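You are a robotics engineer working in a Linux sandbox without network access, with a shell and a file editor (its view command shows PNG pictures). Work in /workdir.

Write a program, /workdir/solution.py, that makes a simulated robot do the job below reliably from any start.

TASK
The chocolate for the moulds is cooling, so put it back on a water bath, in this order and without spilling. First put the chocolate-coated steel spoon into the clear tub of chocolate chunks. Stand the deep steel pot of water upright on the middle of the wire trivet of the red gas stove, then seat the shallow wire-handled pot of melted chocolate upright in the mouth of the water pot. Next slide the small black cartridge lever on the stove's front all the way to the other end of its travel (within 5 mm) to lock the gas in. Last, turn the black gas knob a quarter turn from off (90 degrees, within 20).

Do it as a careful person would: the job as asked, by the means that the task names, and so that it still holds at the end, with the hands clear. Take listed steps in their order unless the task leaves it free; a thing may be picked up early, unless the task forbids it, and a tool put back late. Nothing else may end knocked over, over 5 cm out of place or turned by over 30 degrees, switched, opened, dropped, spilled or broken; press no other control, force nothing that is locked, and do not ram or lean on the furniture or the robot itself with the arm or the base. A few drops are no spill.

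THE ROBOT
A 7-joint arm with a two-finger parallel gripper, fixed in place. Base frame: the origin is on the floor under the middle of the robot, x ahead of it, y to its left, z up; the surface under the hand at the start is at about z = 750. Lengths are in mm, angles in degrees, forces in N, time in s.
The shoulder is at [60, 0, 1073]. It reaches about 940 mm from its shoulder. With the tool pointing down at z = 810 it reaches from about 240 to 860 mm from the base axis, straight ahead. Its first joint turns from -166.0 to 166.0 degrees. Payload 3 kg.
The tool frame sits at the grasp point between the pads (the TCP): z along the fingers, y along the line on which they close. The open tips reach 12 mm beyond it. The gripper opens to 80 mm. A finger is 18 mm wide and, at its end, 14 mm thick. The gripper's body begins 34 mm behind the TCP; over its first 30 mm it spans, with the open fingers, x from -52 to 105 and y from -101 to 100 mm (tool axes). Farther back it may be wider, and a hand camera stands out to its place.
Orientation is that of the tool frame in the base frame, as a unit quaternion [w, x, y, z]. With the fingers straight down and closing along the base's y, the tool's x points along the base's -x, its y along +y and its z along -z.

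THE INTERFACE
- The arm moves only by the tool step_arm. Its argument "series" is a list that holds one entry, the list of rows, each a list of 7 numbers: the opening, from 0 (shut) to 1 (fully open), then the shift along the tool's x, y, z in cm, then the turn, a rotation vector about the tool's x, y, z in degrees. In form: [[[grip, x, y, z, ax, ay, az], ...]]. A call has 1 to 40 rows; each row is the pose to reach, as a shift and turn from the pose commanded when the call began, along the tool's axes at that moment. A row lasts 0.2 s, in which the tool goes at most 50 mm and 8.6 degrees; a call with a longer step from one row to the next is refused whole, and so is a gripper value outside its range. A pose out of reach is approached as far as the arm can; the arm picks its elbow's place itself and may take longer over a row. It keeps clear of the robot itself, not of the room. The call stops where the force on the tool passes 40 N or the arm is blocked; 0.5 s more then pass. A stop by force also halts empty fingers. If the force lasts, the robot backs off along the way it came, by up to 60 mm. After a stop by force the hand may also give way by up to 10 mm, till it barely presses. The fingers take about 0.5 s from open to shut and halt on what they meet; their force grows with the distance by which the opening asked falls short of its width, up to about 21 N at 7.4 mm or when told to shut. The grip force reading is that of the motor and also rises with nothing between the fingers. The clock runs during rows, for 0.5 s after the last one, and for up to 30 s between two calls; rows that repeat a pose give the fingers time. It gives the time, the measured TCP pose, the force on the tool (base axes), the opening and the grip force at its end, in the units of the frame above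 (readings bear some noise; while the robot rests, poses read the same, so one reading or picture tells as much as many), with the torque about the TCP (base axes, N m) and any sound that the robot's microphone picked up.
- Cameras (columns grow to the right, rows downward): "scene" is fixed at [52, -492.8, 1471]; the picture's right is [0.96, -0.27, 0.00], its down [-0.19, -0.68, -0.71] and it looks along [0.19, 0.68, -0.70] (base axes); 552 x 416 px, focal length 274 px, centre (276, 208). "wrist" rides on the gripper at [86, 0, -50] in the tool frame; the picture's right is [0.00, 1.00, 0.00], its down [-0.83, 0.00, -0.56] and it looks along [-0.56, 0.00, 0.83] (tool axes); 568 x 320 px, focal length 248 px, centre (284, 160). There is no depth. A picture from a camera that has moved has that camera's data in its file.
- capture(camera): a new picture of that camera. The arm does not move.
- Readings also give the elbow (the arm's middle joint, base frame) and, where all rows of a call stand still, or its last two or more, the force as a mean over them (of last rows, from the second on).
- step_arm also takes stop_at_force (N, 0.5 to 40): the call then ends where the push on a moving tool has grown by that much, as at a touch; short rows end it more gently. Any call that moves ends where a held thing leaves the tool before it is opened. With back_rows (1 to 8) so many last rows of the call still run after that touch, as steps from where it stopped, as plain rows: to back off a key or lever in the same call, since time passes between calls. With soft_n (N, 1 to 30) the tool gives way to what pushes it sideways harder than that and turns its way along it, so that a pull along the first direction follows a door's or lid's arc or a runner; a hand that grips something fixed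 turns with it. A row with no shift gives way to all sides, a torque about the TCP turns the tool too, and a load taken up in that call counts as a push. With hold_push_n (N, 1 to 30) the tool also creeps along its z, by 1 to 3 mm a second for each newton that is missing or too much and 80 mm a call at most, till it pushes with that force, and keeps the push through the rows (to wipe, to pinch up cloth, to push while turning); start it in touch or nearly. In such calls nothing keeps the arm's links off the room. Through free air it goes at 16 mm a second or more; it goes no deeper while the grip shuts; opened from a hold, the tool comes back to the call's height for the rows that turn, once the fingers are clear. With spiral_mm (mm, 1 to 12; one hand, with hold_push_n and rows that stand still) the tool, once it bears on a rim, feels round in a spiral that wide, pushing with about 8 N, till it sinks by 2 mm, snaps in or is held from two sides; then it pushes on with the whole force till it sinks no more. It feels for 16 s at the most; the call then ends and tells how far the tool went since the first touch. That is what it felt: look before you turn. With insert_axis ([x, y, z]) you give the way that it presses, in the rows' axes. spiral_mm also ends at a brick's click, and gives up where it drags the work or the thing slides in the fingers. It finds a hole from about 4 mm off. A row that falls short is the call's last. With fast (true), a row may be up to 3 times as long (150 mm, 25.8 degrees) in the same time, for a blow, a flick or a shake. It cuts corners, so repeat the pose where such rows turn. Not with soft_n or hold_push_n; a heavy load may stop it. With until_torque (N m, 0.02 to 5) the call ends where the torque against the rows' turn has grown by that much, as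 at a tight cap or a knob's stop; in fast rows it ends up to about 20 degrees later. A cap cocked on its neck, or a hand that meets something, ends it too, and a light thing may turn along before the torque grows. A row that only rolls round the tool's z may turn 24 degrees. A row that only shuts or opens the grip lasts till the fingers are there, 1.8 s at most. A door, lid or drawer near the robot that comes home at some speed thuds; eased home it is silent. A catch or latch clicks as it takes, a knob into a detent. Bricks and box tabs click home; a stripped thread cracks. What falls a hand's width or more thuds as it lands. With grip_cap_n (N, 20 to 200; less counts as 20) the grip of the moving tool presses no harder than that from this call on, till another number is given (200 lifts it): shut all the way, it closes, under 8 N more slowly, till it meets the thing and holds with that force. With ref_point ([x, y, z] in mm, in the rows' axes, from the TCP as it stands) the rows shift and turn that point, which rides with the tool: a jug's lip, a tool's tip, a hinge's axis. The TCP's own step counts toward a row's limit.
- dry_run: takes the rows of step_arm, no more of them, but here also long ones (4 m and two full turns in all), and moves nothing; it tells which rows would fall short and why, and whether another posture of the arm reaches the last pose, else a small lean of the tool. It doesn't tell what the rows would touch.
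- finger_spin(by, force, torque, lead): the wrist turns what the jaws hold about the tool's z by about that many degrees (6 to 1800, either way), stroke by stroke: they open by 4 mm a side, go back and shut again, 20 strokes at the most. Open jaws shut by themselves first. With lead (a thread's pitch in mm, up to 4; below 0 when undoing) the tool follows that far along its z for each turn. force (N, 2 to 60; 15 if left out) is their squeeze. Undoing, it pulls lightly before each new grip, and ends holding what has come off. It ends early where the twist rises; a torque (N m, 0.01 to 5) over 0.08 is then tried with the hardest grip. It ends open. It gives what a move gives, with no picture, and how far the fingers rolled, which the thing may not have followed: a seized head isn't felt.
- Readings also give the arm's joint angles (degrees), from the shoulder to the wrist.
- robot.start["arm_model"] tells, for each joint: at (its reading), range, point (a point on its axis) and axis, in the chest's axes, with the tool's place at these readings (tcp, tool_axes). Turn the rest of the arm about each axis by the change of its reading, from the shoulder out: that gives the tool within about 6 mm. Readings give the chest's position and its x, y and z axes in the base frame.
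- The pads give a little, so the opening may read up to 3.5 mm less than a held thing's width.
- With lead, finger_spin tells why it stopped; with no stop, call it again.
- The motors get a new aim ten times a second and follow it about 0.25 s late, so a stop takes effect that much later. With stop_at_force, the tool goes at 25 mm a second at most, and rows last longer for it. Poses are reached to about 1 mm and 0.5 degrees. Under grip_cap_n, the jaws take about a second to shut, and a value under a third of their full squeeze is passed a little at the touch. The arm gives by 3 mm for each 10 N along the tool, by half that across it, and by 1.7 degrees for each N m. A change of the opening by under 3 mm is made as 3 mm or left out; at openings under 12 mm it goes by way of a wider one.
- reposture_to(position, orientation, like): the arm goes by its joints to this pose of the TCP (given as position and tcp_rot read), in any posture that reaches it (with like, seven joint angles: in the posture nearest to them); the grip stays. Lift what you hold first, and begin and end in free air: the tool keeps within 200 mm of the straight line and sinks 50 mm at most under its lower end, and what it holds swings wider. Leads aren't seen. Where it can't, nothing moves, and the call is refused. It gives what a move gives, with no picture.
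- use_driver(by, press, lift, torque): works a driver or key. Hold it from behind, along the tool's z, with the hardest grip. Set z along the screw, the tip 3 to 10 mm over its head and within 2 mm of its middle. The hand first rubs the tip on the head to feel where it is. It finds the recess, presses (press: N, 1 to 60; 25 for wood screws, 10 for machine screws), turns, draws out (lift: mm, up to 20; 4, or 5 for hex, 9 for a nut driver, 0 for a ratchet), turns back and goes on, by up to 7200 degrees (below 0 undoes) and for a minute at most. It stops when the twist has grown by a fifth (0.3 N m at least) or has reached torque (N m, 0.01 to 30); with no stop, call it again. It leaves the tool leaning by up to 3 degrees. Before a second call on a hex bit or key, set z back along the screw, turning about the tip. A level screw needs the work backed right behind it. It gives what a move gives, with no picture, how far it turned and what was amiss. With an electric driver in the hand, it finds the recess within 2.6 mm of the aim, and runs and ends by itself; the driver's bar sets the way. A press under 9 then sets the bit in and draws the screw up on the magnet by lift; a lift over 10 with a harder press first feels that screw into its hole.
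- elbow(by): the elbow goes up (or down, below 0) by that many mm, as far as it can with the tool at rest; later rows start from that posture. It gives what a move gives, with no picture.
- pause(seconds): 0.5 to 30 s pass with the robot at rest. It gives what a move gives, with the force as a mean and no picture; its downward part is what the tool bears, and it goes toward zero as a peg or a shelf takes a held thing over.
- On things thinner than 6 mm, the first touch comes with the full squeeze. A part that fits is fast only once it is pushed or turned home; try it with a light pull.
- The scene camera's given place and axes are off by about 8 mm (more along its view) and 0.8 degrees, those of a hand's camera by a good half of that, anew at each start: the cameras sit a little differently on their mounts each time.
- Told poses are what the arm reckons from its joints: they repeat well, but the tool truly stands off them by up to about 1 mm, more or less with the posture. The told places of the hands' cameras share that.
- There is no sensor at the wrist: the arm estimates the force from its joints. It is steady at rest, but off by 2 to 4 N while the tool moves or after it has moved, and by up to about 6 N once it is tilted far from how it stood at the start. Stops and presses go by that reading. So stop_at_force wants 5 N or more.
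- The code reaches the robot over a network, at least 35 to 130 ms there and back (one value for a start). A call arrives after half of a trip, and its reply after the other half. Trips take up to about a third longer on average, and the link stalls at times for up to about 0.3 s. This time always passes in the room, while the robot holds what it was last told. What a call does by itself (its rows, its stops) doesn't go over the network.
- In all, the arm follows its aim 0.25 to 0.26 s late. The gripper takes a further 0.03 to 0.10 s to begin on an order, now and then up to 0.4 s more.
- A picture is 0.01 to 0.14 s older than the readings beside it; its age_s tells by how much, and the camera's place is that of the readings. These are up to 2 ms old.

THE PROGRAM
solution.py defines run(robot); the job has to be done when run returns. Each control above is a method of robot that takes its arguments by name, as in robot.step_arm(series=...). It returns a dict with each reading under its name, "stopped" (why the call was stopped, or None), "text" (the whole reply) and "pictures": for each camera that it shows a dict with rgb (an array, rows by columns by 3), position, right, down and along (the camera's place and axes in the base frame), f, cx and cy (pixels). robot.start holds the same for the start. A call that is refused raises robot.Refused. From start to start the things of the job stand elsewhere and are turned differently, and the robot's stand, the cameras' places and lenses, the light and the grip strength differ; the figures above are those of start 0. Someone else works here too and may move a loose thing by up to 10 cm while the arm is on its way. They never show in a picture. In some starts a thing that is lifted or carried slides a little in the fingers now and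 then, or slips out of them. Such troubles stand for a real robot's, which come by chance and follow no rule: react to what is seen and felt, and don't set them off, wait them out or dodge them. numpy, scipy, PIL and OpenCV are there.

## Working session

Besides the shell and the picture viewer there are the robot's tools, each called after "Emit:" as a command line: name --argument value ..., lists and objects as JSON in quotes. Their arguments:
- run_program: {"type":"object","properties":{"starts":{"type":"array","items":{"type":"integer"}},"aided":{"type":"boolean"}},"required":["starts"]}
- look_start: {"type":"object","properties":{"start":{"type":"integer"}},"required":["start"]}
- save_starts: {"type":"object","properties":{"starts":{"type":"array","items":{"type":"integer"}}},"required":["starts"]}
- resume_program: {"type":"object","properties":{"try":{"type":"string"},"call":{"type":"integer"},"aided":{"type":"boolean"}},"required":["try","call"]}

Start 0 reads:
clock: 0.0
position: [357.6, 141.1, 1088.6]
tcp_rot: [0.0, 0.0, 1.0, 0.0]
contact_force: [0.0, 0.0, 0.0]
wrist_torque: [0.0, 0.0, 0.0]
finger_gap: 80.0
gripper_force: 0.1
joint angles: [23.7, -41.0, 1.4, 153.4, 1.0, 67.6, 24.4]
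elbow: [-74.2, -56.9, 1366.0]
chest position: [-0.1, -0.1, 1073.2]
chest axes: [[1.0, 0.0, 0.0], [0.0, 1.0, 0.0], [0.0, 0.0, 1.0]]
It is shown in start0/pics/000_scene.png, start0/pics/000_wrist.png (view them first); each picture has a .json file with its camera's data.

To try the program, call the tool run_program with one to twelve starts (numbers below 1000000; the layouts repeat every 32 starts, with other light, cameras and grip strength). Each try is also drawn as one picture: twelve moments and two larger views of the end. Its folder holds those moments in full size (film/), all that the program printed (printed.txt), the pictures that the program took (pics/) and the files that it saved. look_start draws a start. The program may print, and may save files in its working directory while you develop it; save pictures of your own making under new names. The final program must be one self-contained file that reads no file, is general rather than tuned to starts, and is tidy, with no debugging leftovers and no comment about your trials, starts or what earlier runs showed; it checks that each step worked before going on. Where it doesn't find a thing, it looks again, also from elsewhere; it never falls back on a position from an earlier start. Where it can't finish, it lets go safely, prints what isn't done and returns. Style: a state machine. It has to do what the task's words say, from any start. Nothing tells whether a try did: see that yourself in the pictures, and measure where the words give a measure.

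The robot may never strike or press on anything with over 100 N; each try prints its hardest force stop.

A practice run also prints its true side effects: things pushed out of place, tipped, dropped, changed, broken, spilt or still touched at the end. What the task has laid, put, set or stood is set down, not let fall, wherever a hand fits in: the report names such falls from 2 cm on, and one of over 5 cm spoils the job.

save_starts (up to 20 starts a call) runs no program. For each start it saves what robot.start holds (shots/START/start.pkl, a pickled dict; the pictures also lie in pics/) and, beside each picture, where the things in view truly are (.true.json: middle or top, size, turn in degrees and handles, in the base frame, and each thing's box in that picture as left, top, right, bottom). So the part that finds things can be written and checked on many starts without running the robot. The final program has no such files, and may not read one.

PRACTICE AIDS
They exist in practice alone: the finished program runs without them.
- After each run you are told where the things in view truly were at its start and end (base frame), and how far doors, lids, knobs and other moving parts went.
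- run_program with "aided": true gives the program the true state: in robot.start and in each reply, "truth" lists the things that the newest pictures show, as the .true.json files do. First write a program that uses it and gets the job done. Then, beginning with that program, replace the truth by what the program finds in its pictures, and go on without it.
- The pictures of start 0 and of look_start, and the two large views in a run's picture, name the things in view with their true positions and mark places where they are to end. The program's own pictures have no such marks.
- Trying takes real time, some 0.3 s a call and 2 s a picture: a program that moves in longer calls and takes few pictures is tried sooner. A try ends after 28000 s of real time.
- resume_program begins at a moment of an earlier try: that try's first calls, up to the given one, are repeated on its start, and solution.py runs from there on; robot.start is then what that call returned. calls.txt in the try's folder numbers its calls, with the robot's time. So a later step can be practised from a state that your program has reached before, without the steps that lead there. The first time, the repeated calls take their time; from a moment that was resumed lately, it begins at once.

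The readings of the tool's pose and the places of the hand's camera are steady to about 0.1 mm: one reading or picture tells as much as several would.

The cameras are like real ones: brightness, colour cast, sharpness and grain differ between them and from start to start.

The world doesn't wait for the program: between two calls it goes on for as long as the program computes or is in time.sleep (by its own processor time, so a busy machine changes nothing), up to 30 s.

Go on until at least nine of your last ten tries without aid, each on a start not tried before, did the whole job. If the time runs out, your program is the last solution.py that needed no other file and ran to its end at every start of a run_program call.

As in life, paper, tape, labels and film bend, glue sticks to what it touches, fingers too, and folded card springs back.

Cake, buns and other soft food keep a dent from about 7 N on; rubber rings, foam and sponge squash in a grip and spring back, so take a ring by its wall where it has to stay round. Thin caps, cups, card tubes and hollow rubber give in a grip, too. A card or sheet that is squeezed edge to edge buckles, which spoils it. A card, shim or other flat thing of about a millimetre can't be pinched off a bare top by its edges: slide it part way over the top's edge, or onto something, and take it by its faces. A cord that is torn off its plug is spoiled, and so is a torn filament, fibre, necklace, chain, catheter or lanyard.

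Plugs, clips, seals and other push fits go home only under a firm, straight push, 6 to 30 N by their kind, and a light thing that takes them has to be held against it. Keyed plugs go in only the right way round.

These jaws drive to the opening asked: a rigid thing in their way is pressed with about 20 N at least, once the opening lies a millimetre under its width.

```bash
cd /workdir && ls -laR . | head -50 && cat start0/pics/*.json && nproc && free -g && python3 -c "import cv2, numpy, scipy; print(cv2.__version__, numpy.__version__, scipy.__version__)"
```

```text
.:
total 16
drwxr-xr-x  4 agent agent 4096 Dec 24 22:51 .
drwxr-xr-x 22 root  root  4096 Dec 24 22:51 ..
drwxr-xr-x  2 agent agent 4096 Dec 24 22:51 pics
drwxr-xr-x  3 agent agent 4096 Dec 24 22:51 start0

./pics:
total 8
drwxr-xr-x 2 agent agent 4096 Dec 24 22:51 .
drwxr-xr-x 4 agent agent 4096 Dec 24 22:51 ..

./start0:
total 12
drwxr-xr-x 3 agent agent 4096 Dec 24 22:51 .
drwxr-xr-x 4 agent agent 4096 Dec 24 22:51 ..
drwxr-xr-x 2 agent agent 4096 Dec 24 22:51 pics

./start0/pics:
total 636
drwxr-xr-x 2 agent agent   4096 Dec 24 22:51 .
drwxr-xr-x 3 agent agent   4096 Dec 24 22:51 ..
-rw-r--r-- 1 agent agent    196 Jan  1  1970 000_scene.json
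-rw-r--r-- 1 agent agent 382349 Jan  1  1970 000_scene.png
-rw-r--r-- 1 agent agent    193 Jan  1  1970 000_wrist.json
-rw-r--r-- 1 agent agent 245947 Jan  1  1970 000_wrist.png
{"position": [52.0, -492.8, 1471.0], "right": [0.9639, -0.2663, 0.0], "down": [-0.1873, -0.6782, -0.7106], "along": [0.1892, 0.6849, -0.7036], "f": 273.9, "cx": 276.0, "cy": 208.0, "age_s": 0.023}{"position": [271.3, 141.0, 1138.4], "right": [-0.0016, 1.0, 0.0001], "down": [0.8269, 0.0012, 0.5625], "along": [0.5625, 0.0009, -0.8269], "f": 247.8, "cx": 284.0, "cy": 160.0, "age_s": 0.029}2
               total        used        free      shared  buff/cache   available
Mem:               3           0           3           0           0           3
Swap:              0           0           0
4.12.0 2.3.5 1.16.1
```

View /workdir/start0/pics/000_scene.png

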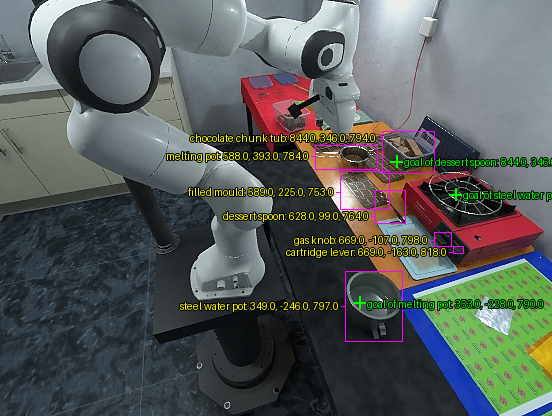

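View /workdir/start0/pics/000_wrist.png

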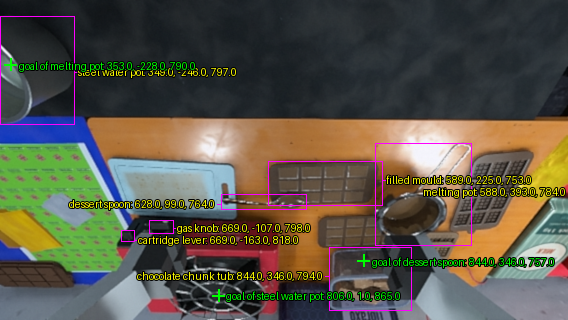

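Emit:
save_starts --starts '[0,1,2,3,4,5,6,7,8,9,10,11,12,13,14,15,16,17,18,19]'

```text
shots/0: start.pkl, pics/000_scene.true.json, pics/000_wrist.true.json
shots/1: start.pkl, pics/000_scene.true.json, pics/000_wrist.true.json
shots/2: start.pkl, pics/000_scene.true.json, pics/000_wrist.true.json
shots/3: start.pkl, pics/000_scene.true.json, pics/000_wrist.true.json
shots/4: start.pkl, pics/000_scene.true.json, pics/000_wrist.true.json
shots/5: start.pkl, pics/000_scene.true.json, pics/000_wrist.true.json
shots/6: start.pkl, pics/000_scene.true.json, pics/000_wrist.true.json
shots/7: start.pkl, pics/000_scene.true.json, pics/000_wrist.true.json
shots/8: start.pkl, pics/000_scene.true.json, pics/000_wrist.true.json
shots/9: start.pkl, pics/000_scene.true.json, pics/000_wrist.true.json
shots/10: start.pkl, pics/000_scene.true.json, pics/000_wrist.true.json
shots/11: start.pkl, pics/000_scene.true.json, pics/000_wrist.true.json
shots/12: start.pkl, pics/000_scene.true.json, pics/000_wrist.true.json
shots/13: start.pkl, pics/000_scene.true.json, pics/000_wrist.true.json
shots/14: start.pkl, pics/000_scene.true.json, pics/000_wrist.true.json
shots/15: start.pkl, pics/000_scene.true.json, pics/000_wrist.true.json
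shots/16: start.pkl, pics/000_scene.true.json, pics/000_wrist.true.json
shots/17: start.pkl, pics/000_scene.true.json, pics/000_wrist.true.json
shots/18: start.pkl, pics/000_scene.true.json, pics/000_wrist.true.json
shots/19: start.pkl, pics/000_scene.true.json, pics/000_wrist.true.json
```

Emit:
look_start --start 1

```text
clock: 0.0
position: [349.1, -214.2, 1112.8]
tcp_rot: [0.0, 0.001, 1.0, 0.0]
contact_force: [0.0, 0.0, 0.0]
wrist_torque: [0.0, 0.0, 0.0]
finger_gap: 79.9
gripper_force: 0.0
joint angles: [-29.9, -35.7, -5.7, 146.2, -3.5, 69.5, -33.3]
elbow: [-45.8, 52.1, 1376.9]
chest position: [-0.1, -0.3, 1073.0]
chest axes: [[1.0, -0.0002, 0.0], [0.0002, 1.0, 0.0], [0.0, 0.0, 1.0]]
pictures: runs/002_start1/pics/000_scene.png, runs/002_start1/pics/000_wrist.png
```

Emit:
save_starts --starts '[20,21,22,23,24,25,26,27,28,29,30,31]'

```text
shots/20: start.pkl, pics/000_scene.true.json, pics/000_wrist.true.json
shots/21: start.pkl, pics/000_scene.true.json, pics/000_wrist.true.json
shots/22: start.pkl, pics/000_scene.true.json, pics/000_wrist.true.json
shots/23: start.pkl, pics/000_scene.true.json, pics/000_wrist.true.json
shots/24: start.pkl, pics/000_scene.true.json, pics/000_wrist.true.json
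shots/25: start.pkl, pics/000_scene.true.json, pics/000_wrist.true.json
shots/26: start.pkl, pics/000_scene.true.json, pics/000_wrist.true.json
shots/27: start.pkl, pics/000_scene.true.json, pics/000_wrist.true.json
shots/28: start.pkl, pics/000_scene.true.json, pics/000_wrist.true.json
shots/29: start.pkl, pics/000_scene.true.json, pics/000_wrist.true.json
shots/30: start.pkl, pics/000_scene.true.json, pics/000_wrist.true.json
shots/31: start.pkl, pics/000_scene.true.json, pics/000_wrist.true.json
```

```bash
cd /workdir && ls shots/0 shots/0/pics && cat shots/0/pics/000_scene.true.json && echo && cat shots/0/pics/000_wrist.true.json && python3 -c "
import pickle
d=pickle.load(open('shots/0/start.pkl','rb'))
for k,v in d.items():
    if k=='pictures':
        for c,p in v.items(): print(c,{a:(b if a!='rgb' else b.shape) for a,b in p.items()})
    else: print(k,v)
"
```

```text
shots/0:
pics
start.pkl

shots/0/pics:
000_scene.json
000_scene.png
000_scene.true.json
000_wrist.json
000_wrist.png
000_wrist.true.json
{"time_s": 0.0, "things": [{"name": "dessert spoon", "centre": [628.0, 99.0, 764.0], "size": [175.0, 37.0, 16.0], "yaw": -89.0, "tilt": 1, "foot_top_z": [755.0, 774.0], "box": [375, 190, 405, 223]}, {"name": "chocolate chunk tub", "centre": [844.0, 346.0, 794.0], "size": [190.0, 138.0, 88.0], "yaw": -84.0, "tilt": 0, "foot_top_z": [750.0, 838.0], "box": [382, 131, 434, 173]}, {"name": "steel water pot", "centre": [349.0, -246.0, 797.0], "size": [117.0, 153.0, 94.0], "yaw": 167.0, "tilt": 0, "foot_top_z": [750.0, 844.0], "box": [345, 271, 402, 341]}, {"name": "stove trivet", "top": [806.0, 1.0, 865.0], "size": [130.0, 130.0], "yaw": -90.0}, {"name": "melting pot", "centre": [588.0, 393.0, 784.0], "size": [131.0, 268.0, 69.0], "yaw": -100.0, "tilt": 0, "foot_top_z":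 [750.0, 819.0], "box": [315, 145, 377, 169]}, {"name": "water bath", "top": [353.0, -228.0, 790.0], "size": [80.0, 80.0], "yaw": -171.0}, {"name": "cartridge lever", "centre": [669.0, -163.0, 818.0], "handles": [[664.0, -163.0, 818.0]], "moves": "slides", "axis": [0.0, 0.0, -1.0], "now": 0.0, "shut_open": [0.0, 34.0], "box": [453, 246, 463, 253]}, {"name": "gas knob", "centre": [669.0, -107.0, 798.0], "handles": [[660.0, -107.0, 798.0]], "moves": "turns", "axis": [1.0, -0.02, 0.0], "pivot": [678.0, -107.0, 798.0], "now": 0.0, "shut_open": [0.0, 170.0], "box": [434, 232, 451, 246]}, {"name": "filled mould", "centre": [589.0, 225.0, 753.0], "size": [107.0, 224.0, 7.0], "yaw": 2.0, "tilt": 0, "foot_top_z": [750.0, 757.0], "box": [340, 171, 389, 209]}]}
{"time_s": 0.0, "things": [{"name": "dessert spoon", "centre": [628.0, 99.0, 764.0], "size": [175.0, 37.0, 16.0], "yaw": -89.0, "tilt": 1, "foot_top_z": [755.0, 774.0], "box": [221, 194, 306, 209]}, {"name": "chocolate chunk tub", "centre": [844.0, 346.0, 794.0], "size": [190.0, 138.0, 88.0], "yaw": -84.0, "tilt": 0, "foot_top_z": [750.0, 838.0], "box": [329, 247, 411, 310]}, {"name": "steel water pot", "centre": [349.0, -246.0, 797.0], "size": [117.0, 153.0, 94.0], "yaw": 167.0, "tilt": 0, "foot_top_z": [750.0, 844.0], "box": [0, 16, 74, 124]}, {"name": "stove trivet", "top": [806.0, 1.0, 865.0], "size": [130.0, 130.0], "yaw": -90.0}, {"name": "melting pot", "centre": [588.0, 393.0, 784.0], "size": [131.0, 268.0, 69.0], "yaw": -100.0, "tilt": 0, "foot_top_z": [750.0, 819.0], "box": [375, 143, 471, 245]}, {"name": "water bath", "top": [353.0, -228.0, 790.0], "size": [80.0, 80.0], "yaw": -171.0}, {"name": "cartridge lever", "centre": [669.0, -163.0, 818.0], "handles": [[664.0, -163.0, 818.0]], "moves": "slides", "axis": [0.0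, 0.0, -1.0], "now": 0.0, "shut_open": [0.0, 34.0], "box": [121, 230, 134, 241]}, {"name": "gas knob", "centre": [669.0, -107.0, 798.0], "handles": [[660.0, -107.0, 798.0]], "moves": "turns", "axis": [1.0, -0.02, 0.0], "pivot": [678.0, -107.0, 798.0], "now": 0.0, "shut_open": [0.0, 170.0], "box": [149, 220, 173, 233]}, {"name": "filled mould", "centre": [589.0, 225.0, 753.0], "size": [107.0, 224.0, 7.0], "yaw": 2.0, "tilt": 0, "foot_top_z": [750.0, 757.0], "box": [268, 161, 382, 205]}]}stopped None
text clock: 0.0
position: [357.6, 141.1, 1088.6]
tcp_rot: [0.0, 0.0, 1.0, 0.0]
contact_force: [0.0, 0.0, 0.0]
wrist_torque: [0.0, 0.0, 0.0]
finger_gap: 80.0
gripper_force: 0.1
joint angles: [23.7, -41.0, 1.4, 153.4, 1.0, 67.6, 24.4]
elbow: [-74.2, -56.9, 1366.0]
chest position: [-0.1, -0.1, 1073.2]
chest axes: [[1.0, 0.0, 0.0], [0.0, 1.0, 0.0], [0.0, 0.0, 1.0]]
clock 0.0
position [357.6, 141.1, 1088.6]
tcp_rot [0.0, 0.0, 1.0, 0.0]
contact_force [0.0, 0.0, 0.0]
wrist_torque [0.0, 0.0, 0.0]
finger_gap 80.0
gripper_force 0.1
joint angles [23.7, -41.0, 1.4, 153.4, 1.0, 67.6, 24.4]
elbow [-74.2, -56.9, 1366.0]
chest position [-0.1, -0.1, 1073.2]
chest axes [[1.0, 0.0, 0.0], [0.0, 1.0, 0.0], [0.0, 0.0, 1.0]]
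scene {'position': array([  52. , -492.8, 1471. ]), 'right': array([ 0.9639, -0.2663,  0.    ]), 'down': array([-0.1873, -0.6782, -0.7106]), 'along': array([ 0.1892,  0.6849, -0.7036]), 'f': 273.9, 'cx': 276.0, 'cy': 208.0, 'age_s': 0.023, 'rgb': (416, 552, 3)}
wrist {'position': array([ 271.3,  141. , 1138.4]), 'right': array([-1.6e-03,  1.0e+00,  1.0e-04]), 'down': array([0.8269, 0.0012, 0.5625]), 'along': array([ 0.5625,  0.0009, -0.8269]), 'f': 247.8, 'cx': 284.0, 'cy': 160.0, 'age_s': 0.029, 'rgb': (320, 568, 3)}
arm_model {'at': [23.73, -41.02, 1.43, 153.39, 1.03, 67.65, 24.41], 'range': [[-164.0, 164.0], [-99.0, 99.0], [-164.0, 164.0], [6.0, 174.0], [-164.0, 164.0], [-33.0, 179.0], [-209.0, 119.0]], 'point': [[60.0, 0.0, 0.0], [60.0, 0.0, 0.0], [-129.9, -83.4, 238.4], [-73.7, -56.5, 292.5], [277.6, 104.6, 222.6], [277.6, 104.6, 222.6], [357.7, 140.9, 115.6]], 'axis': [[0.0, 0.0, 1.0], [-0.4024, 0.9155, 0.0], [-0.6008, -0.2641, 0.7545], [-0.4195, 0.9076, -0.0164], [0.842, 0.3823, -0.3807], [-0.4133, 0.9106, 0.0002], [-0.0004, 0.0001, -1.0]], 'slides': [False, False, False, False, False, False, False], 'tcp': [357.6, 141.0, 15.6], 'tool_axes': [[-1.0, 0.0, 0.0004], [0.0, 1.0, 0.0001], [-0.0004, 0.0001, -1.0]]}
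```

```bash
cd /workdir && mkdir -p tools tmp && cat > tools/truth.py <<'E'
import json,pickle,numpy as np
names=None
T={}
for s in range(32):
    d={}
    for c in ['scene','wrist']:
        for t in json.load(open(f'shots/{s}/pics/000_{c}.true.json'))['things']:
            d.setdefault(t['name'],t)
    T[s]=d
allnames=sorted({n for d in T.values() for n in d})
for n in allnames:
    print('==',n)
    for s in range(32):
        t=T[s].get(n)
        if t: print(s,{k:v for k,v in t.items() if k not in('name','box','moves')})
        else: print(s,None)
for s in range(32):
    d=pickle.load(open(f'shots/{s}/start.pkl','rb'))
    print(s,d['position'],d['tcp_rot'],d['chest position'],d['arm_model']['point'][0],d['pictures']['scene']['position'],d['pictures']['scene']['along'],d['pictures']['scene']['f'],d['pictures']['wrist']['f'],d['pictures']['wrist']['position']-np.array(d['position']))
E
python3 tools/truth.py | sed 's/\.0\b//g' | sed "s/'//g" > tmp/truth.txt; wc tmp/truth.txt; sed -n '1,135p' tmp/truth.txt
```

```text
  593  6107 34279 tmp/truth.txt
== cartridge lever
0 {centre: [669, -163, 818], handles: [[664, -163, 818]], axis: [0, 0, -1], now: 0, shut_open: [0, 34]}
1 {centre: [669, -263, 818], handles: [[664, -263, 818]], axis: [0, 0, -1], now: 0, shut_open: [0, 34]}
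2 {centre: [669, -163, 818], handles: [[664, -163, 818]], axis: [0, 0, -1], now: 0, shut_open: [0, 34]}
3 {centre: [669, -113, 818], handles: [[664, -113, 818]], axis: [0, 0, -1], now: 0, shut_open: [0, 34]}
4 {centre: [719, -213, 818], handles: [[714, -213, 818]], axis: [0, 0, -1], now: 0, shut_open: [0, 34]}
5 {centre: [669, -163, 818], handles: [[664, -163, 818]], axis: [0, 0, -1], now: 0, shut_open: [0, 34]}
6 {centre: [669, -163, 818], handles: [[664, -163, 818]], axis: [0, 0, -1], now: 0, shut_open: [0, 34]}
7 {centre: [719, -213, 818], handles: [[714, -213, 818]], axis: [0, 0, -1], now: 0, shut_open: [0, 34]}
8 {centre: [669, -213, 818], handles: [[664, -213, 818]], axis: [0, 0, -1], now: 0, shut_open: [0, 34]}
9 {centre: [669, -163, 818], handles: [[664, -163, 818]], axis: [0, 0, -1], now: 0, shut_open: [0, 34]}
10 {centre: [719, -413, 818], handles: [[714, -413, 818]], axis: [0, 0, -1], now: 0, shut_open: [0, 34]}
11 {centre: [669, -163, 818], handles: [[664, -163, 818]], axis: [0, 0, -1], now: 0, shut_open: [0, 34]}
12 {centre: [719, -213, 818], handles: [[714, -213, 818]], axis: [0, 0, -1], now: 0, shut_open: [0, 34]}
13 {centre: [669, -363, 818], handles: [[664, -363, 818]], axis: [0, 0, -1], now: 0, shut_open: [0, 34]}
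14 {centre: [669, -163, 818], handles: [[664, -163, 818]], axis: [0, 0, -1], now: 0, shut_open: [0, 34]}
15 {centre: [719, -213, 818], handles: [[714, -213, 818]], axis: [0, 0, -1], now: 0, shut_open: [0, 34]}
16 {centre: [669, -463, 818], handles: [[664, -463, 818]], axis: [0, 0, -1], now: 0, shut_open: [0, 34]}
17 {centre: [669, -263, 818], handles: [[664, -263, 818]], axis: [0, 0, -1], now: 0, shut_open: [0, 34]}
18 {centre: [669, -163, 818], handles: [[664, -163, 818]], axis: [0, 0, -1], now: 0, shut_open: [0, 34]}
19 {centre: [669, -113, 818], handles: [[664, -113, 818]], axis: [0, 0, -1], now: 0, shut_open: [0, 34]}
20 {centre: [669, -163, 818], handles: [[664, -163, 818]], axis: [0, 0, -1], now: 0, shut_open: [0, 34]}
21 {centre: [669, -163, 818], handles: [[664, -163, 818]], axis: [0, 0, -1], now: 0, shut_open: [0, 34]}
22 {centre: [669, -363, 818], handles: [[664, -363, 818]], axis: [0, 0, -1], now: 0, shut_open: [0, 34]}
23 {centre: [669, -163, 818], handles: [[664, -163, 818]], axis: [0, 0, -1], now: 0, shut_open: [0, 34]}
24 {centre: [669, -163, 818], handles: [[664, -163, 818]], axis: [0, 0, -1], now: 0, shut_open: [0, 34]}
25 {centre: [669, -263, 818], handles: [[664, -263, 818]], axis: [0, 0, -1], now: 0, shut_open: [0, 34]}
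26 {centre: [669, -463, 818], handles: [[664, -463, 818]], axis: [0, 0, -1], now: 0, shut_open: [0, 34]}
27 {centre: [719, -413, 818], handles: [[714, -413, 818]], axis: [0, 0, -1], now: 0, shut_open: [0, 34]}
28 {centre: [669, -213, 818], handles: [[664, -213, 818]], axis: [0, 0, -1], now: 0, shut_open: [0, 34]}
29 {centre: [669, -463, 818], handles: [[664, -463, 818]], axis: [0, 0, -1], now: 0, shut_open: [0, 34]}
30 {centre: [669, -163, 818], handles: [[664, -163, 818]], axis: [0, 0, -1], now: 0, shut_open: [0, 34]}
31 {centre: [669, -463, 818], handles: [[664, -463, 818]], axis: [0, 0, -1], now: 0, shut_open: [0, 34]}
== chocolate chunk tub
0 {centre: [844, 346, 794], size: [190, 138, 88], yaw: -84, tilt: 0, foot_top_z: [750, 838]}
1 {centre: [844, 245, 794], size: [190, 138, 88], yaw: -85, tilt: 0, foot_top_z: [750, 838]}
2 {centre: [844, 345, 794], size: [190, 138, 88], yaw: -85, tilt: 0, foot_top_z: [750, 838]}
3 {centre: [844, 396, 794], size: [190, 138, 88], yaw: -84, tilt: 0, foot_top_z: [750, 838]}
4 {centre: [894, 295, 794], size: [190, 138, 88], yaw: -85, tilt: 0, foot_top_z: [750, 838]}
5 {centre: [844, 346, 794], size: [190, 138, 88], yaw: -84, tilt: 0, foot_top_z: [750, 838]}
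6 {centre: [844, 346, 794], size: [190, 138, 88], yaw: -84, tilt: 0, foot_top_z: [750, 838]}
7 {centre: [894, 296, 794], size: [190, 138, 88], yaw: -84, tilt: 0, foot_top_z: [750, 838]}
8 {centre: [844, 296, 794], size: [190, 138, 88], yaw: -84, tilt: 0, foot_top_z: [750, 838]}
9 {centre: [844, 346, 794], size: [190, 138, 88], yaw: -84, tilt: 0, foot_top_z: [750, 838]}
10 {centre: [894, 95, 794], size: [190, 138, 88], yaw: -85, tilt: 0, foot_top_z: [750, 838]}
11 {centre: [844, 345, 794], size: [190, 138, 88], yaw: -85, tilt: 0, foot_top_z: [750, 838]}
12 {centre: [894, 296, 794], size: [190, 138, 88], yaw: -84, tilt: 0, foot_top_z: [750, 838]}
13 {centre: [844, 146, 794], size: [190, 138, 88], yaw: -84, tilt: 0, foot_top_z: [750, 838]}
14 {centre: [844, 346, 794], size: [190, 138, 88], yaw: -84, tilt: 0, foot_top_z: [750, 838]}
15 {centre: [894, 295, 794], size: [190, 138, 88], yaw: -85, tilt: 0, foot_top_z: [750, 838]}
16 {centre: [844, 45, 794], size: [190, 138, 88], yaw: -85, tilt: 0, foot_top_z: [750, 838]}
17 {centre: [844, 245, 794], size: [190, 138, 88], yaw: -85, tilt: 0, foot_top_z: [750, 838]}
18 {centre: [844, 345, 794], size: [190, 138, 88], yaw: -85, tilt: 0, foot_top_z: [750, 838]}
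19 {centre: [844, 396, 794], size: [190, 138, 88], yaw: -84, tilt: 0, foot_top_z: [750, 838]}
20 {centre: [844, 346, 794], size: [190, 138, 88], yaw: -84, tilt: 0, foot_top_z: [750, 838]}
21 {centre: [844, 345, 794], size: [190, 138, 88], yaw: -85, tilt: 0, foot_top_z: [750, 838]}
22 {centre: [844, 146, 794], size: [190, 138, 88], yaw: -84, tilt: 0, foot_top_z: [750, 838]}
23 {centre: [844, 345, 794], size: [190, 138, 88], yaw: -85, tilt: 0, foot_top_z: [750, 838]}
24 {centre: [844, 345, 794], size: [190, 138, 88], yaw: -85, tilt: 0, foot_top_z: [750, 838]}
25 {centre: [844, 245, 794], size: [190, 138, 88], yaw: -85, tilt: 0, foot_top_z: [750, 838]}
26 {centre: [844, 45, 794], size: [190, 138, 88], yaw: -85, tilt: 0, foot_top_z: [750, 838]}
27 {centre: [894, 95, 794], size: [190, 138, 88], yaw: -85, tilt: 0, foot_top_z: [750, 838]}
28 {centre: [844, 295, 794], size: [190, 138, 88], yaw: -85, tilt: 0, foot_top_z: [750, 838]}
29 {centre: [844, 46, 794], size: [190, 138, 88], yaw: -84, tilt: 0, foot_top_z: [750, 838]}
30 {centre: [844, 346, 794], size: [190, 138, 88], yaw: -84, tilt: 0, foot_top_z: [750, 838]}
31 {centre: [844, 45, 794], size: [190, 138, 88], yaw: -85, tilt: 0, foot_top_z: [750, 838]}
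== chocolate slab
0 None
1 None
2 None
3 None
4 None
5 None
6 None
7 None
8 None
9 None
10 None
11 None
12 None
13 None
14 None
15 None
16 {centre: [814, 51, 816], size: [106, 47, 25], yaw: -85, tilt: 0, foot_top_z: [804, 829]}
17 {centre: [814, 251, 816], size: [106, 47, 25], yaw: -85, tilt: 0, foot_top_z: [804, 829]}
18 None
19 None
20 None
21 None
22 None
23 None
24 None
25 None
26 None
27 None
28 None
29 None
30 None
31 None
== chopping board
0 None
1 {centre: [608, -175, 754], size: [236, 146, 8], yaw: -93, tilt: 0, foot_top_z: [750, 758]}
2 {centre: [608, -75, 754], size: [236, 146, 8], yaw: -93, tilt: 0, foot_top_z: [750, 758]}
3 None
4 None
5 None
6 {centre: [608, -75, 754], size: [236, 146, 8], yaw: -93, tilt: 0, foot_top_z: [750, 758]}
7 {centre: [658, -125, 754], size: [236, 146, 8], yaw: -93, tilt: 0, foot_top_z: [750, 758]}
8 None
9 None
10 None
11 None
12 None
13 None
14 {centre: [608, -75, 754], size: [236, 146, 8], yaw: -93, tilt: 0, foot_top_z: [750, 758]}
15 None
16 None
17 {centre: [608, -175, 754], size: [236, 146, 8], yaw: -93, tilt: 0, foot_top_z: [750, 758]}
18 {centre: [608, -75, 754], size: [236, 146, 8], yaw: -93, tilt: 0, foot_top_z: [750, 758]}
19 {centre: [608, -25, 754], size: [236, 146, 8], yaw: -93, tilt: 0, foot_top_z: [750, 758]}
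20 {centre: [608, -75, 754], size: [236, 146, 8], yaw: -93, tilt: 0, foot_top_z: [750, 758]}
21 {centre: [608, -75, 754], size: [236, 146, 8], yaw: -93, tilt: 0, foot_top_z: [750, 758]}
22 None
23 None
24 {centre: [608, -75, 754], size: [236, 146, 8], yaw: -93, tilt: 0, foot_top_z: [750, 758]}
25 {centre: [608, -175, 754], size: [236, 146, 8], yaw: -93, tilt: 0, foot_top_z: [750, 758]}
26 {centre: [608, -375, 754], size: [236, 146, 8], yaw: -93, tilt: 0, foot_top_z: [750, 758]}
27 {centre: [658, -325, 754], size: [236, 146, 8], yaw: -93, tilt: 0, foot_top_z: [750, 758]}
28 {centre: [608, -125, 754], size: [236, 146, 8], yaw: -93, tilt: 0, foot_top_z: [750, 758]}
29 {centre: [608, -375, 754], size: [236, 146, 8], yaw: -93, tilt: 0, foot_top_z: [750, 758]}
30 None
31 None
== dessert spoon
0 {centre: [628, 99, 764], size: [175, 37, 16], yaw: -89, tilt: 1, foot_top_z: [755, 774]}
1 {centre: [628, -1, 764], size: [175, 37, 16], yaw: -89, tilt: 1, foot_top_z: [755, 774]}
```

```bash
cd /workdir && sed -n '166,400p' tmp/truth.txt
```

```text
== filled mould
0 {centre: [589, 225, 753], size: [107, 224, 7], yaw: 2, tilt: 0, foot_top_z: [750, 757]}
1 None
2 None
3 None
4 {centre: [639, 175, 753], size: [107, 224, 7], yaw: 2, tilt: 0, foot_top_z: [750, 757]}
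5 {centre: [589, 225, 753], size: [107, 224, 7], yaw: 2, tilt: 0, foot_top_z: [750, 757]}
6 {centre: [589, 225, 753], size: [107, 224, 7], yaw: 2, tilt: 0, foot_top_z: [750, 757]}
7 {centre: [639, 175, 753], size: [107, 224, 7], yaw: 2, tilt: 0, foot_top_z: [750, 757]}
8 {centre: [589, 175, 753], size: [107, 224, 7], yaw: 2, tilt: 0, foot_top_z: [750, 757]}
9 None
10 None
11 None
12 {centre: [639, 175, 753], size: [107, 224, 7], yaw: 2, tilt: 0, foot_top_z: [750, 757]}
13 None
14 None
15 None
16 {centre: [589, -75, 753], size: [107, 224, 7], yaw: 2, tilt: 0, foot_top_z: [750, 757]}
17 {centre: [589, 125, 753], size: [107, 224, 7], yaw: 2, tilt: 0, foot_top_z: [750, 757]}
18 None
19 None
20 None
21 {centre: [589, 225, 753], size: [107, 224, 7], yaw: 2, tilt: 0, foot_top_z: [750, 757]}
22 None
23 {centre: [589, 225, 753], size: [107, 224, 7], yaw: 2, tilt: 0, foot_top_z: [750, 757]}
24 None
25 None
26 None
27 {centre: [639, -25, 753], size: [107, 224, 7], yaw: 2, tilt: 0, foot_top_z: [750, 757]}
28 None
29 {centre: [589, -75, 753], size: [107, 224, 7], yaw: 2, tilt: 0, foot_top_z: [750, 757]}
30 None
31 None
== foil wrapper
0 None
1 None
2 {centre: [668, -327, 751], corners: [[717, -335, 750], [689, -282, 751], [619, -319, 751], [647, -372, 751]], top_z: 751, own_corners: [[619, -319, 751], [647, -372, 751], [717, -335, 750], [689, -282, 751]], lies_open: 1}
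3 {centre: [668, -277, 751], corners: [[717, -285, 750], [689, -232, 751], [619, -269, 751], [647, -322, 751]], top_z: 751, own_corners: [[619, -269, 751], [647, -322, 751], [717, -285, 750], [689, -232, 751]], lies_open: 1}
4 None
5 None
6 None
7 None
8 None
9 None
10 None
11 None
12 None
13 None
14 None
15 None
16 None
17 None
18 None
19 None
20 None
21 None
22 None
23 None
24 None
25 None
26 None
27 None
28 None
29 None
30 None
31 None
== gas knob
0 {centre: [669, -107, 798], handles: [[660, -107, 798]], axis: [1, -0.02, 0], pivot: [678, -107, 798], now: 0, shut_open: [0, 170]}
1 {centre: [669, -207, 798], handles: [[660, -207, 798]], axis: [1, -0.02, 0], pivot: [678, -207, 798], now: 0, shut_open: [0, 170]}
2 {centre: [669, -107, 798], handles: [[660, -107, 798]], axis: [1, -0.02, 0], pivot: [678, -107, 798], now: 0, shut_open: [0, 170]}
3 {centre: [669, -57, 798], handles: [[660, -57, 798]], axis: [1, -0.02, 0], pivot: [678, -57, 798], now: 0, shut_open: [0, 170]}
4 {centre: [719, -157, 798], handles: [[710, -157, 798]], axis: [1, -0.02, 0], pivot: [728, -157, 798], now: 0, shut_open: [0, 170]}
5 {centre: [669, -107, 798], handles: [[660, -107, 798]], axis: [1, -0.02, 0], pivot: [678, -107, 798], now: 0, shut_open: [0, 170]}
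6 {centre: [669, -107, 798], handles: [[660, -107, 798]], axis: [1, -0.02, 0], pivot: [678, -107, 798], now: 0, shut_open: [0, 170]}
7 {centre: [719, -157, 798], handles: [[710, -157, 798]], axis: [1, -0.02, 0], pivot: [728, -157, 798], now: 0, shut_open: [0, 170]}
8 {centre: [669, -157, 798], handles: [[660, -157, 798]], axis: [1, -0.02, 0], pivot: [678, -157, 798], now: 0, shut_open: [0, 170]}
9 {centre: [669, -107, 798], handles: [[660, -107, 798]], axis: [1, -0.02, 0], pivot: [678, -107, 798], now: 0, shut_open: [0, 170]}
10 {centre: [719, -357, 798], handles: [[710, -357, 798]], axis: [1, -0.02, 0], pivot: [728, -357, 798], now: 0, shut_open: [0, 170]}
11 {centre: [669, -107, 798], handles: [[660, -107, 798]], axis: [1, -0.02, 0], pivot: [678, -107, 798], now: 0, shut_open: [0, 170]}
12 {centre: [719, -157, 798], handles: [[710, -157, 798]], axis: [1, -0.02, 0], pivot: [728, -157, 798], now: 0, shut_open: [0, 170]}
13 {centre: [669, -307, 798], handles: [[660, -307, 798]], axis: [1, -0.02, 0], pivot: [678, -307, 798], now: 0, shut_open: [0, 170]}
14 {centre: [669, -107, 798], handles: [[660, -107, 798]], axis: [1, -0.02, 0], pivot: [678, -107, 798], now: 0, shut_open: [0, 170]}
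15 {centre: [719, -157, 798], handles: [[710, -157, 798]], axis: [1, -0.02, 0], pivot: [728, -157, 798], now: 0, shut_open: [0, 170]}
16 {centre: [669, -407, 798], handles: [[660, -407, 798]], axis: [1, -0.02, 0], pivot: [678, -407, 798], now: 0, shut_open: [0, 170]}
17 {centre: [669, -207, 798], handles: [[660, -207, 798]], axis: [1, -0.02, 0], pivot: [678, -207, 798], now: 0, shut_open: [0, 170]}
18 {centre: [669, -107, 798], handles: [[660, -107, 798]], axis: [1, -0.02, 0], pivot: [678, -107, 798], now: 0, shut_open: [0, 170]}
19 {centre: [669, -57, 798], handles: [[660, -57, 798]], axis: [1, -0.02, 0], pivot: [678, -57, 798], now: 0, shut_open: [0, 170]}
20 {centre: [669, -107, 798], handles: [[660, -107, 798]], axis: [1, -0.02, 0], pivot: [678, -107, 798], now: 0, shut_open: [0, 170]}
21 {centre: [669, -107, 798], handles: [[660, -107, 798]], axis: [1, -0.02, 0], pivot: [678, -107, 798], now: 0, shut_open: [0, 170]}
22 {centre: [669, -307, 798], handles: [[660, -307, 798]], axis: [1, -0.02, 0], pivot: [678, -307, 798], now: 0, shut_open: [0, 170]}
23 {centre: [669, -107, 798], handles: [[660, -107, 798]], axis: [1, -0.02, 0], pivot: [678, -107, 798], now: 0, shut_open: [0, 170]}
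24 {centre: [669, -107, 798], handles: [[660, -107, 798]], axis: [1, -0.02, 0], pivot: [678, -107, 798], now: 0, shut_open: [0, 170]}
25 {centre: [669, -207, 798], handles: [[660, -207, 798]], axis: [1, -0.02, 0], pivot: [678, -207, 798], now: 0, shut_open: [0, 170]}
26 {centre: [669, -407, 798], handles: [[660, -407, 798]], axis: [1, -0.02, 0], pivot: [678, -407, 798], now: 0, shut_open: [0, 170]}
27 {centre: [719, -357, 798], handles: [[710, -357, 798]], axis: [1, -0.02, 0], pivot: [728, -357, 798], now: 0, shut_open: [0, 170]}
28 {centre: [669, -157, 798], handles: [[660, -157, 798]], axis: [1, -0.02, 0], pivot: [678, -157, 798], now: 0, shut_open: [0, 170]}
29 {centre: [669, -407, 798], handles: [[660, -407, 798]], axis: [1, -0.02, 0], pivot: [678, -407, 798], now: 0, shut_open: [0, 170]}
30 {centre: [669, -107, 798], handles: [[660, -107, 798]], axis: [1, -0.02, 0], pivot: [678, -107, 798], now: 0, shut_open: [0, 170]}
31 {centre: [669, -407, 798], handles: [[660, -407, 798]], axis: [1, -0.02, 0], pivot: [678, -407, 798], now: 0, shut_open: [0, 170]}
== glossy mould
0 None
1 None
2 None
3 None
4 None
5 None
6 None
7 None
8 None
9 None
10 {centre: [671, 313, 753], size: [107, 224, 7], yaw: -83, tilt: 0, foot_top_z: [750, 757]}
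11 None
12 None
13 None
14 None
15 None
16 None
17 None
18 None
19 None
20 None
21 None
22 None
23 None
24 None
25 None
26 None
27 None
28 None
29 None
30 None
31 None
== gold pouch
0 None
1 None
2 None
3 None
4 None
5 None
6 None
7 None
8 None
9 None
10 {centre: [597, 424, 750], corners: [[669, 455, 750], [541, 477, 747], [526, 393, 750], [654, 370, 750]], top_z: 751, own_corners: [[541, 477, 747], [526, 393, 750], [654, 370, 750], [669, 455, 750]], lies_open: 1}
11 None
12 None
13 None
14 None
15 None
16 None
17 None
18 None
19 None
20 None
21 None
22 None
23 None
24 None
25 None
26 None
27 None
28 None
29 None
30 None
31 None
== melting pot
0 {centre: [588, 393, 784], size: [131, 268, 69], yaw: -100, tilt: 0, foot_top_z: [750, 819]}
1 {centre: [589, 292, 784], size: [131, 268, 69], yaw: -100, tilt: 0, foot_top_z: [750, 819]}
2 {centre: [589, 392, 784], size: [131, 268, 69], yaw: -100, tilt: 0, foot_top_z: [750, 819]}
3 {centre: [588, 443, 784], size: [131, 268, 69], yaw: -100, tilt: 0, foot_top_z: [750, 819]}
4 {centre: [639, 342, 784], size: [131, 268, 69], yaw: -100, tilt: 0, foot_top_z: [750, 819]}
5 {centre: [588, 393, 784], size: [131, 268, 69], yaw: -100, tilt: 0, foot_top_z: [750, 819]}
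6 {centre: [588, 393, 784], size: [131, 268, 69], yaw: -100, tilt: 0, foot_top_z: [750, 819]}
7 {centre: [638, 343, 784], size: [131, 268, 69], yaw: -100, tilt: 0, foot_top_z: [750, 819]}
8 {centre: [588, 343, 784], size: [131, 268, 69], yaw: -100, tilt: 0, foot_top_z: [750, 819]}
9 {centre: [588, 393, 784], size: [131, 268, 69], yaw: -100, tilt: 0, foot_top_z: [750, 819]}
10 {centre: [639, 142, 784], size: [131, 268, 69], yaw: -100, tilt: 0, foot_top_z: [750, 819]}
11 {centre: [589, 392, 784], size: [131, 268, 69], yaw: -100, tilt: 0, foot_top_z: [750, 819]}
12 {centre: [638, 343, 784], size: [131, 268, 69], yaw: -100, tilt: 0, foot_top_z: [750, 819]}
13 {centre: [588, 193, 784], size: [131, 268, 69], yaw: -100, tilt: 0, foot_top_z: [750, 819]}
14 {centre: [588, 393, 784], size: [131, 268, 69], yaw: -100, tilt: 0, foot_top_z: [750, 819]}
15 {centre: [639, 342, 784], size: [131, 268, 69], yaw: -100, tilt: 0, foot_top_z: [750, 819]}
16 {centre: [588, 92, 784], size: [131, 268, 69], yaw: -100, tilt: 0, foot_top_z: [750, 819]}
17 {centre: [589, 292, 784], size: [131, 268, 69], yaw: -100, tilt: 0, foot_top_z: [750, 819]}
18 {centre: [589, 392, 784], size: [131, 268, 69], yaw: -100, tilt: 0, foot_top_z: [750, 819]}
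19 {centre: [588, 443, 784], size: [131, 268, 69], yaw: -100, tilt: 0, foot_top_z: [750, 819]}
20 {centre: [588, 393, 784], size: [131, 268, 69], yaw: -100, tilt: 0, foot_top_z: [750, 819]}
21 {centre: [589, 392, 784], size: [131, 268, 69], yaw: -100, tilt: 0, foot_top_z: [750, 819]}
22 {centre: [588, 193, 784], size: [131, 268, 69], yaw: -100, tilt: 0, foot_top_z: [750, 819]}
23 {centre: [589, 392, 784], size: [131, 268, 69], yaw: -100, tilt: 0, foot_top_z: [750, 819]}
24 {centre: [589, 392, 784], size: [131, 268, 69], yaw: -100, tilt: 0, foot_top_z: [750, 819]}
25 {centre: [589, 292, 784], size: [131, 268, 69], yaw: -100, tilt: 0, foot_top_z: [750, 819]}
26 {centre: [588, 92, 784], size: [131, 268, 69], yaw: -100, tilt: 0, foot_top_z: [750, 819]}
27 {centre: [639, 142, 784], size: [131, 268, 69], yaw: -100, tilt: 0, foot_top_z: [750, 819]}
28 {centre: [589, 342, 784], size: [131, 268, 69], yaw: -100, tilt: 0, foot_top_z: [750, 819]}
29 {centre: [588, 93, 784], size: [131, 268, 69], yaw: -100, tilt: 0, foot_top_z: [750, 819]}
30 {centre: [588, 393, 784], size: [131, 268, 69], yaw: -100, tilt: 0, foot_top_z: [750, 819]}
31 {centre: [588, 92, 784], size: [131, 268, 69], yaw: -100, tilt: 0, foot_top_z: [750, 819]}
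== pointed chocolate chunk
0 None
1 None
2 None
3 None
4 None
5 None
6 None
7 None
8 None
9 None
10 None
11 None
12 None
13 None
14 None
15 None
16 {centre: [801, 57, 834], size: [40, 22, 11], yaw: -85, tilt: 0, foot_top_z: [829, 840]}
17 {centre: [801, 257, 834], size: [40, 22, 11], yaw: -85, tilt: 0, foot_top_z: [829, 840]}
18 None
19 None
20 None
21 None
22 None
23 None
24 None
25 None
26 None
27 None
28 None
29 None
30 None
31 None
== portable gas stove
0 None
1 None
2 None
```

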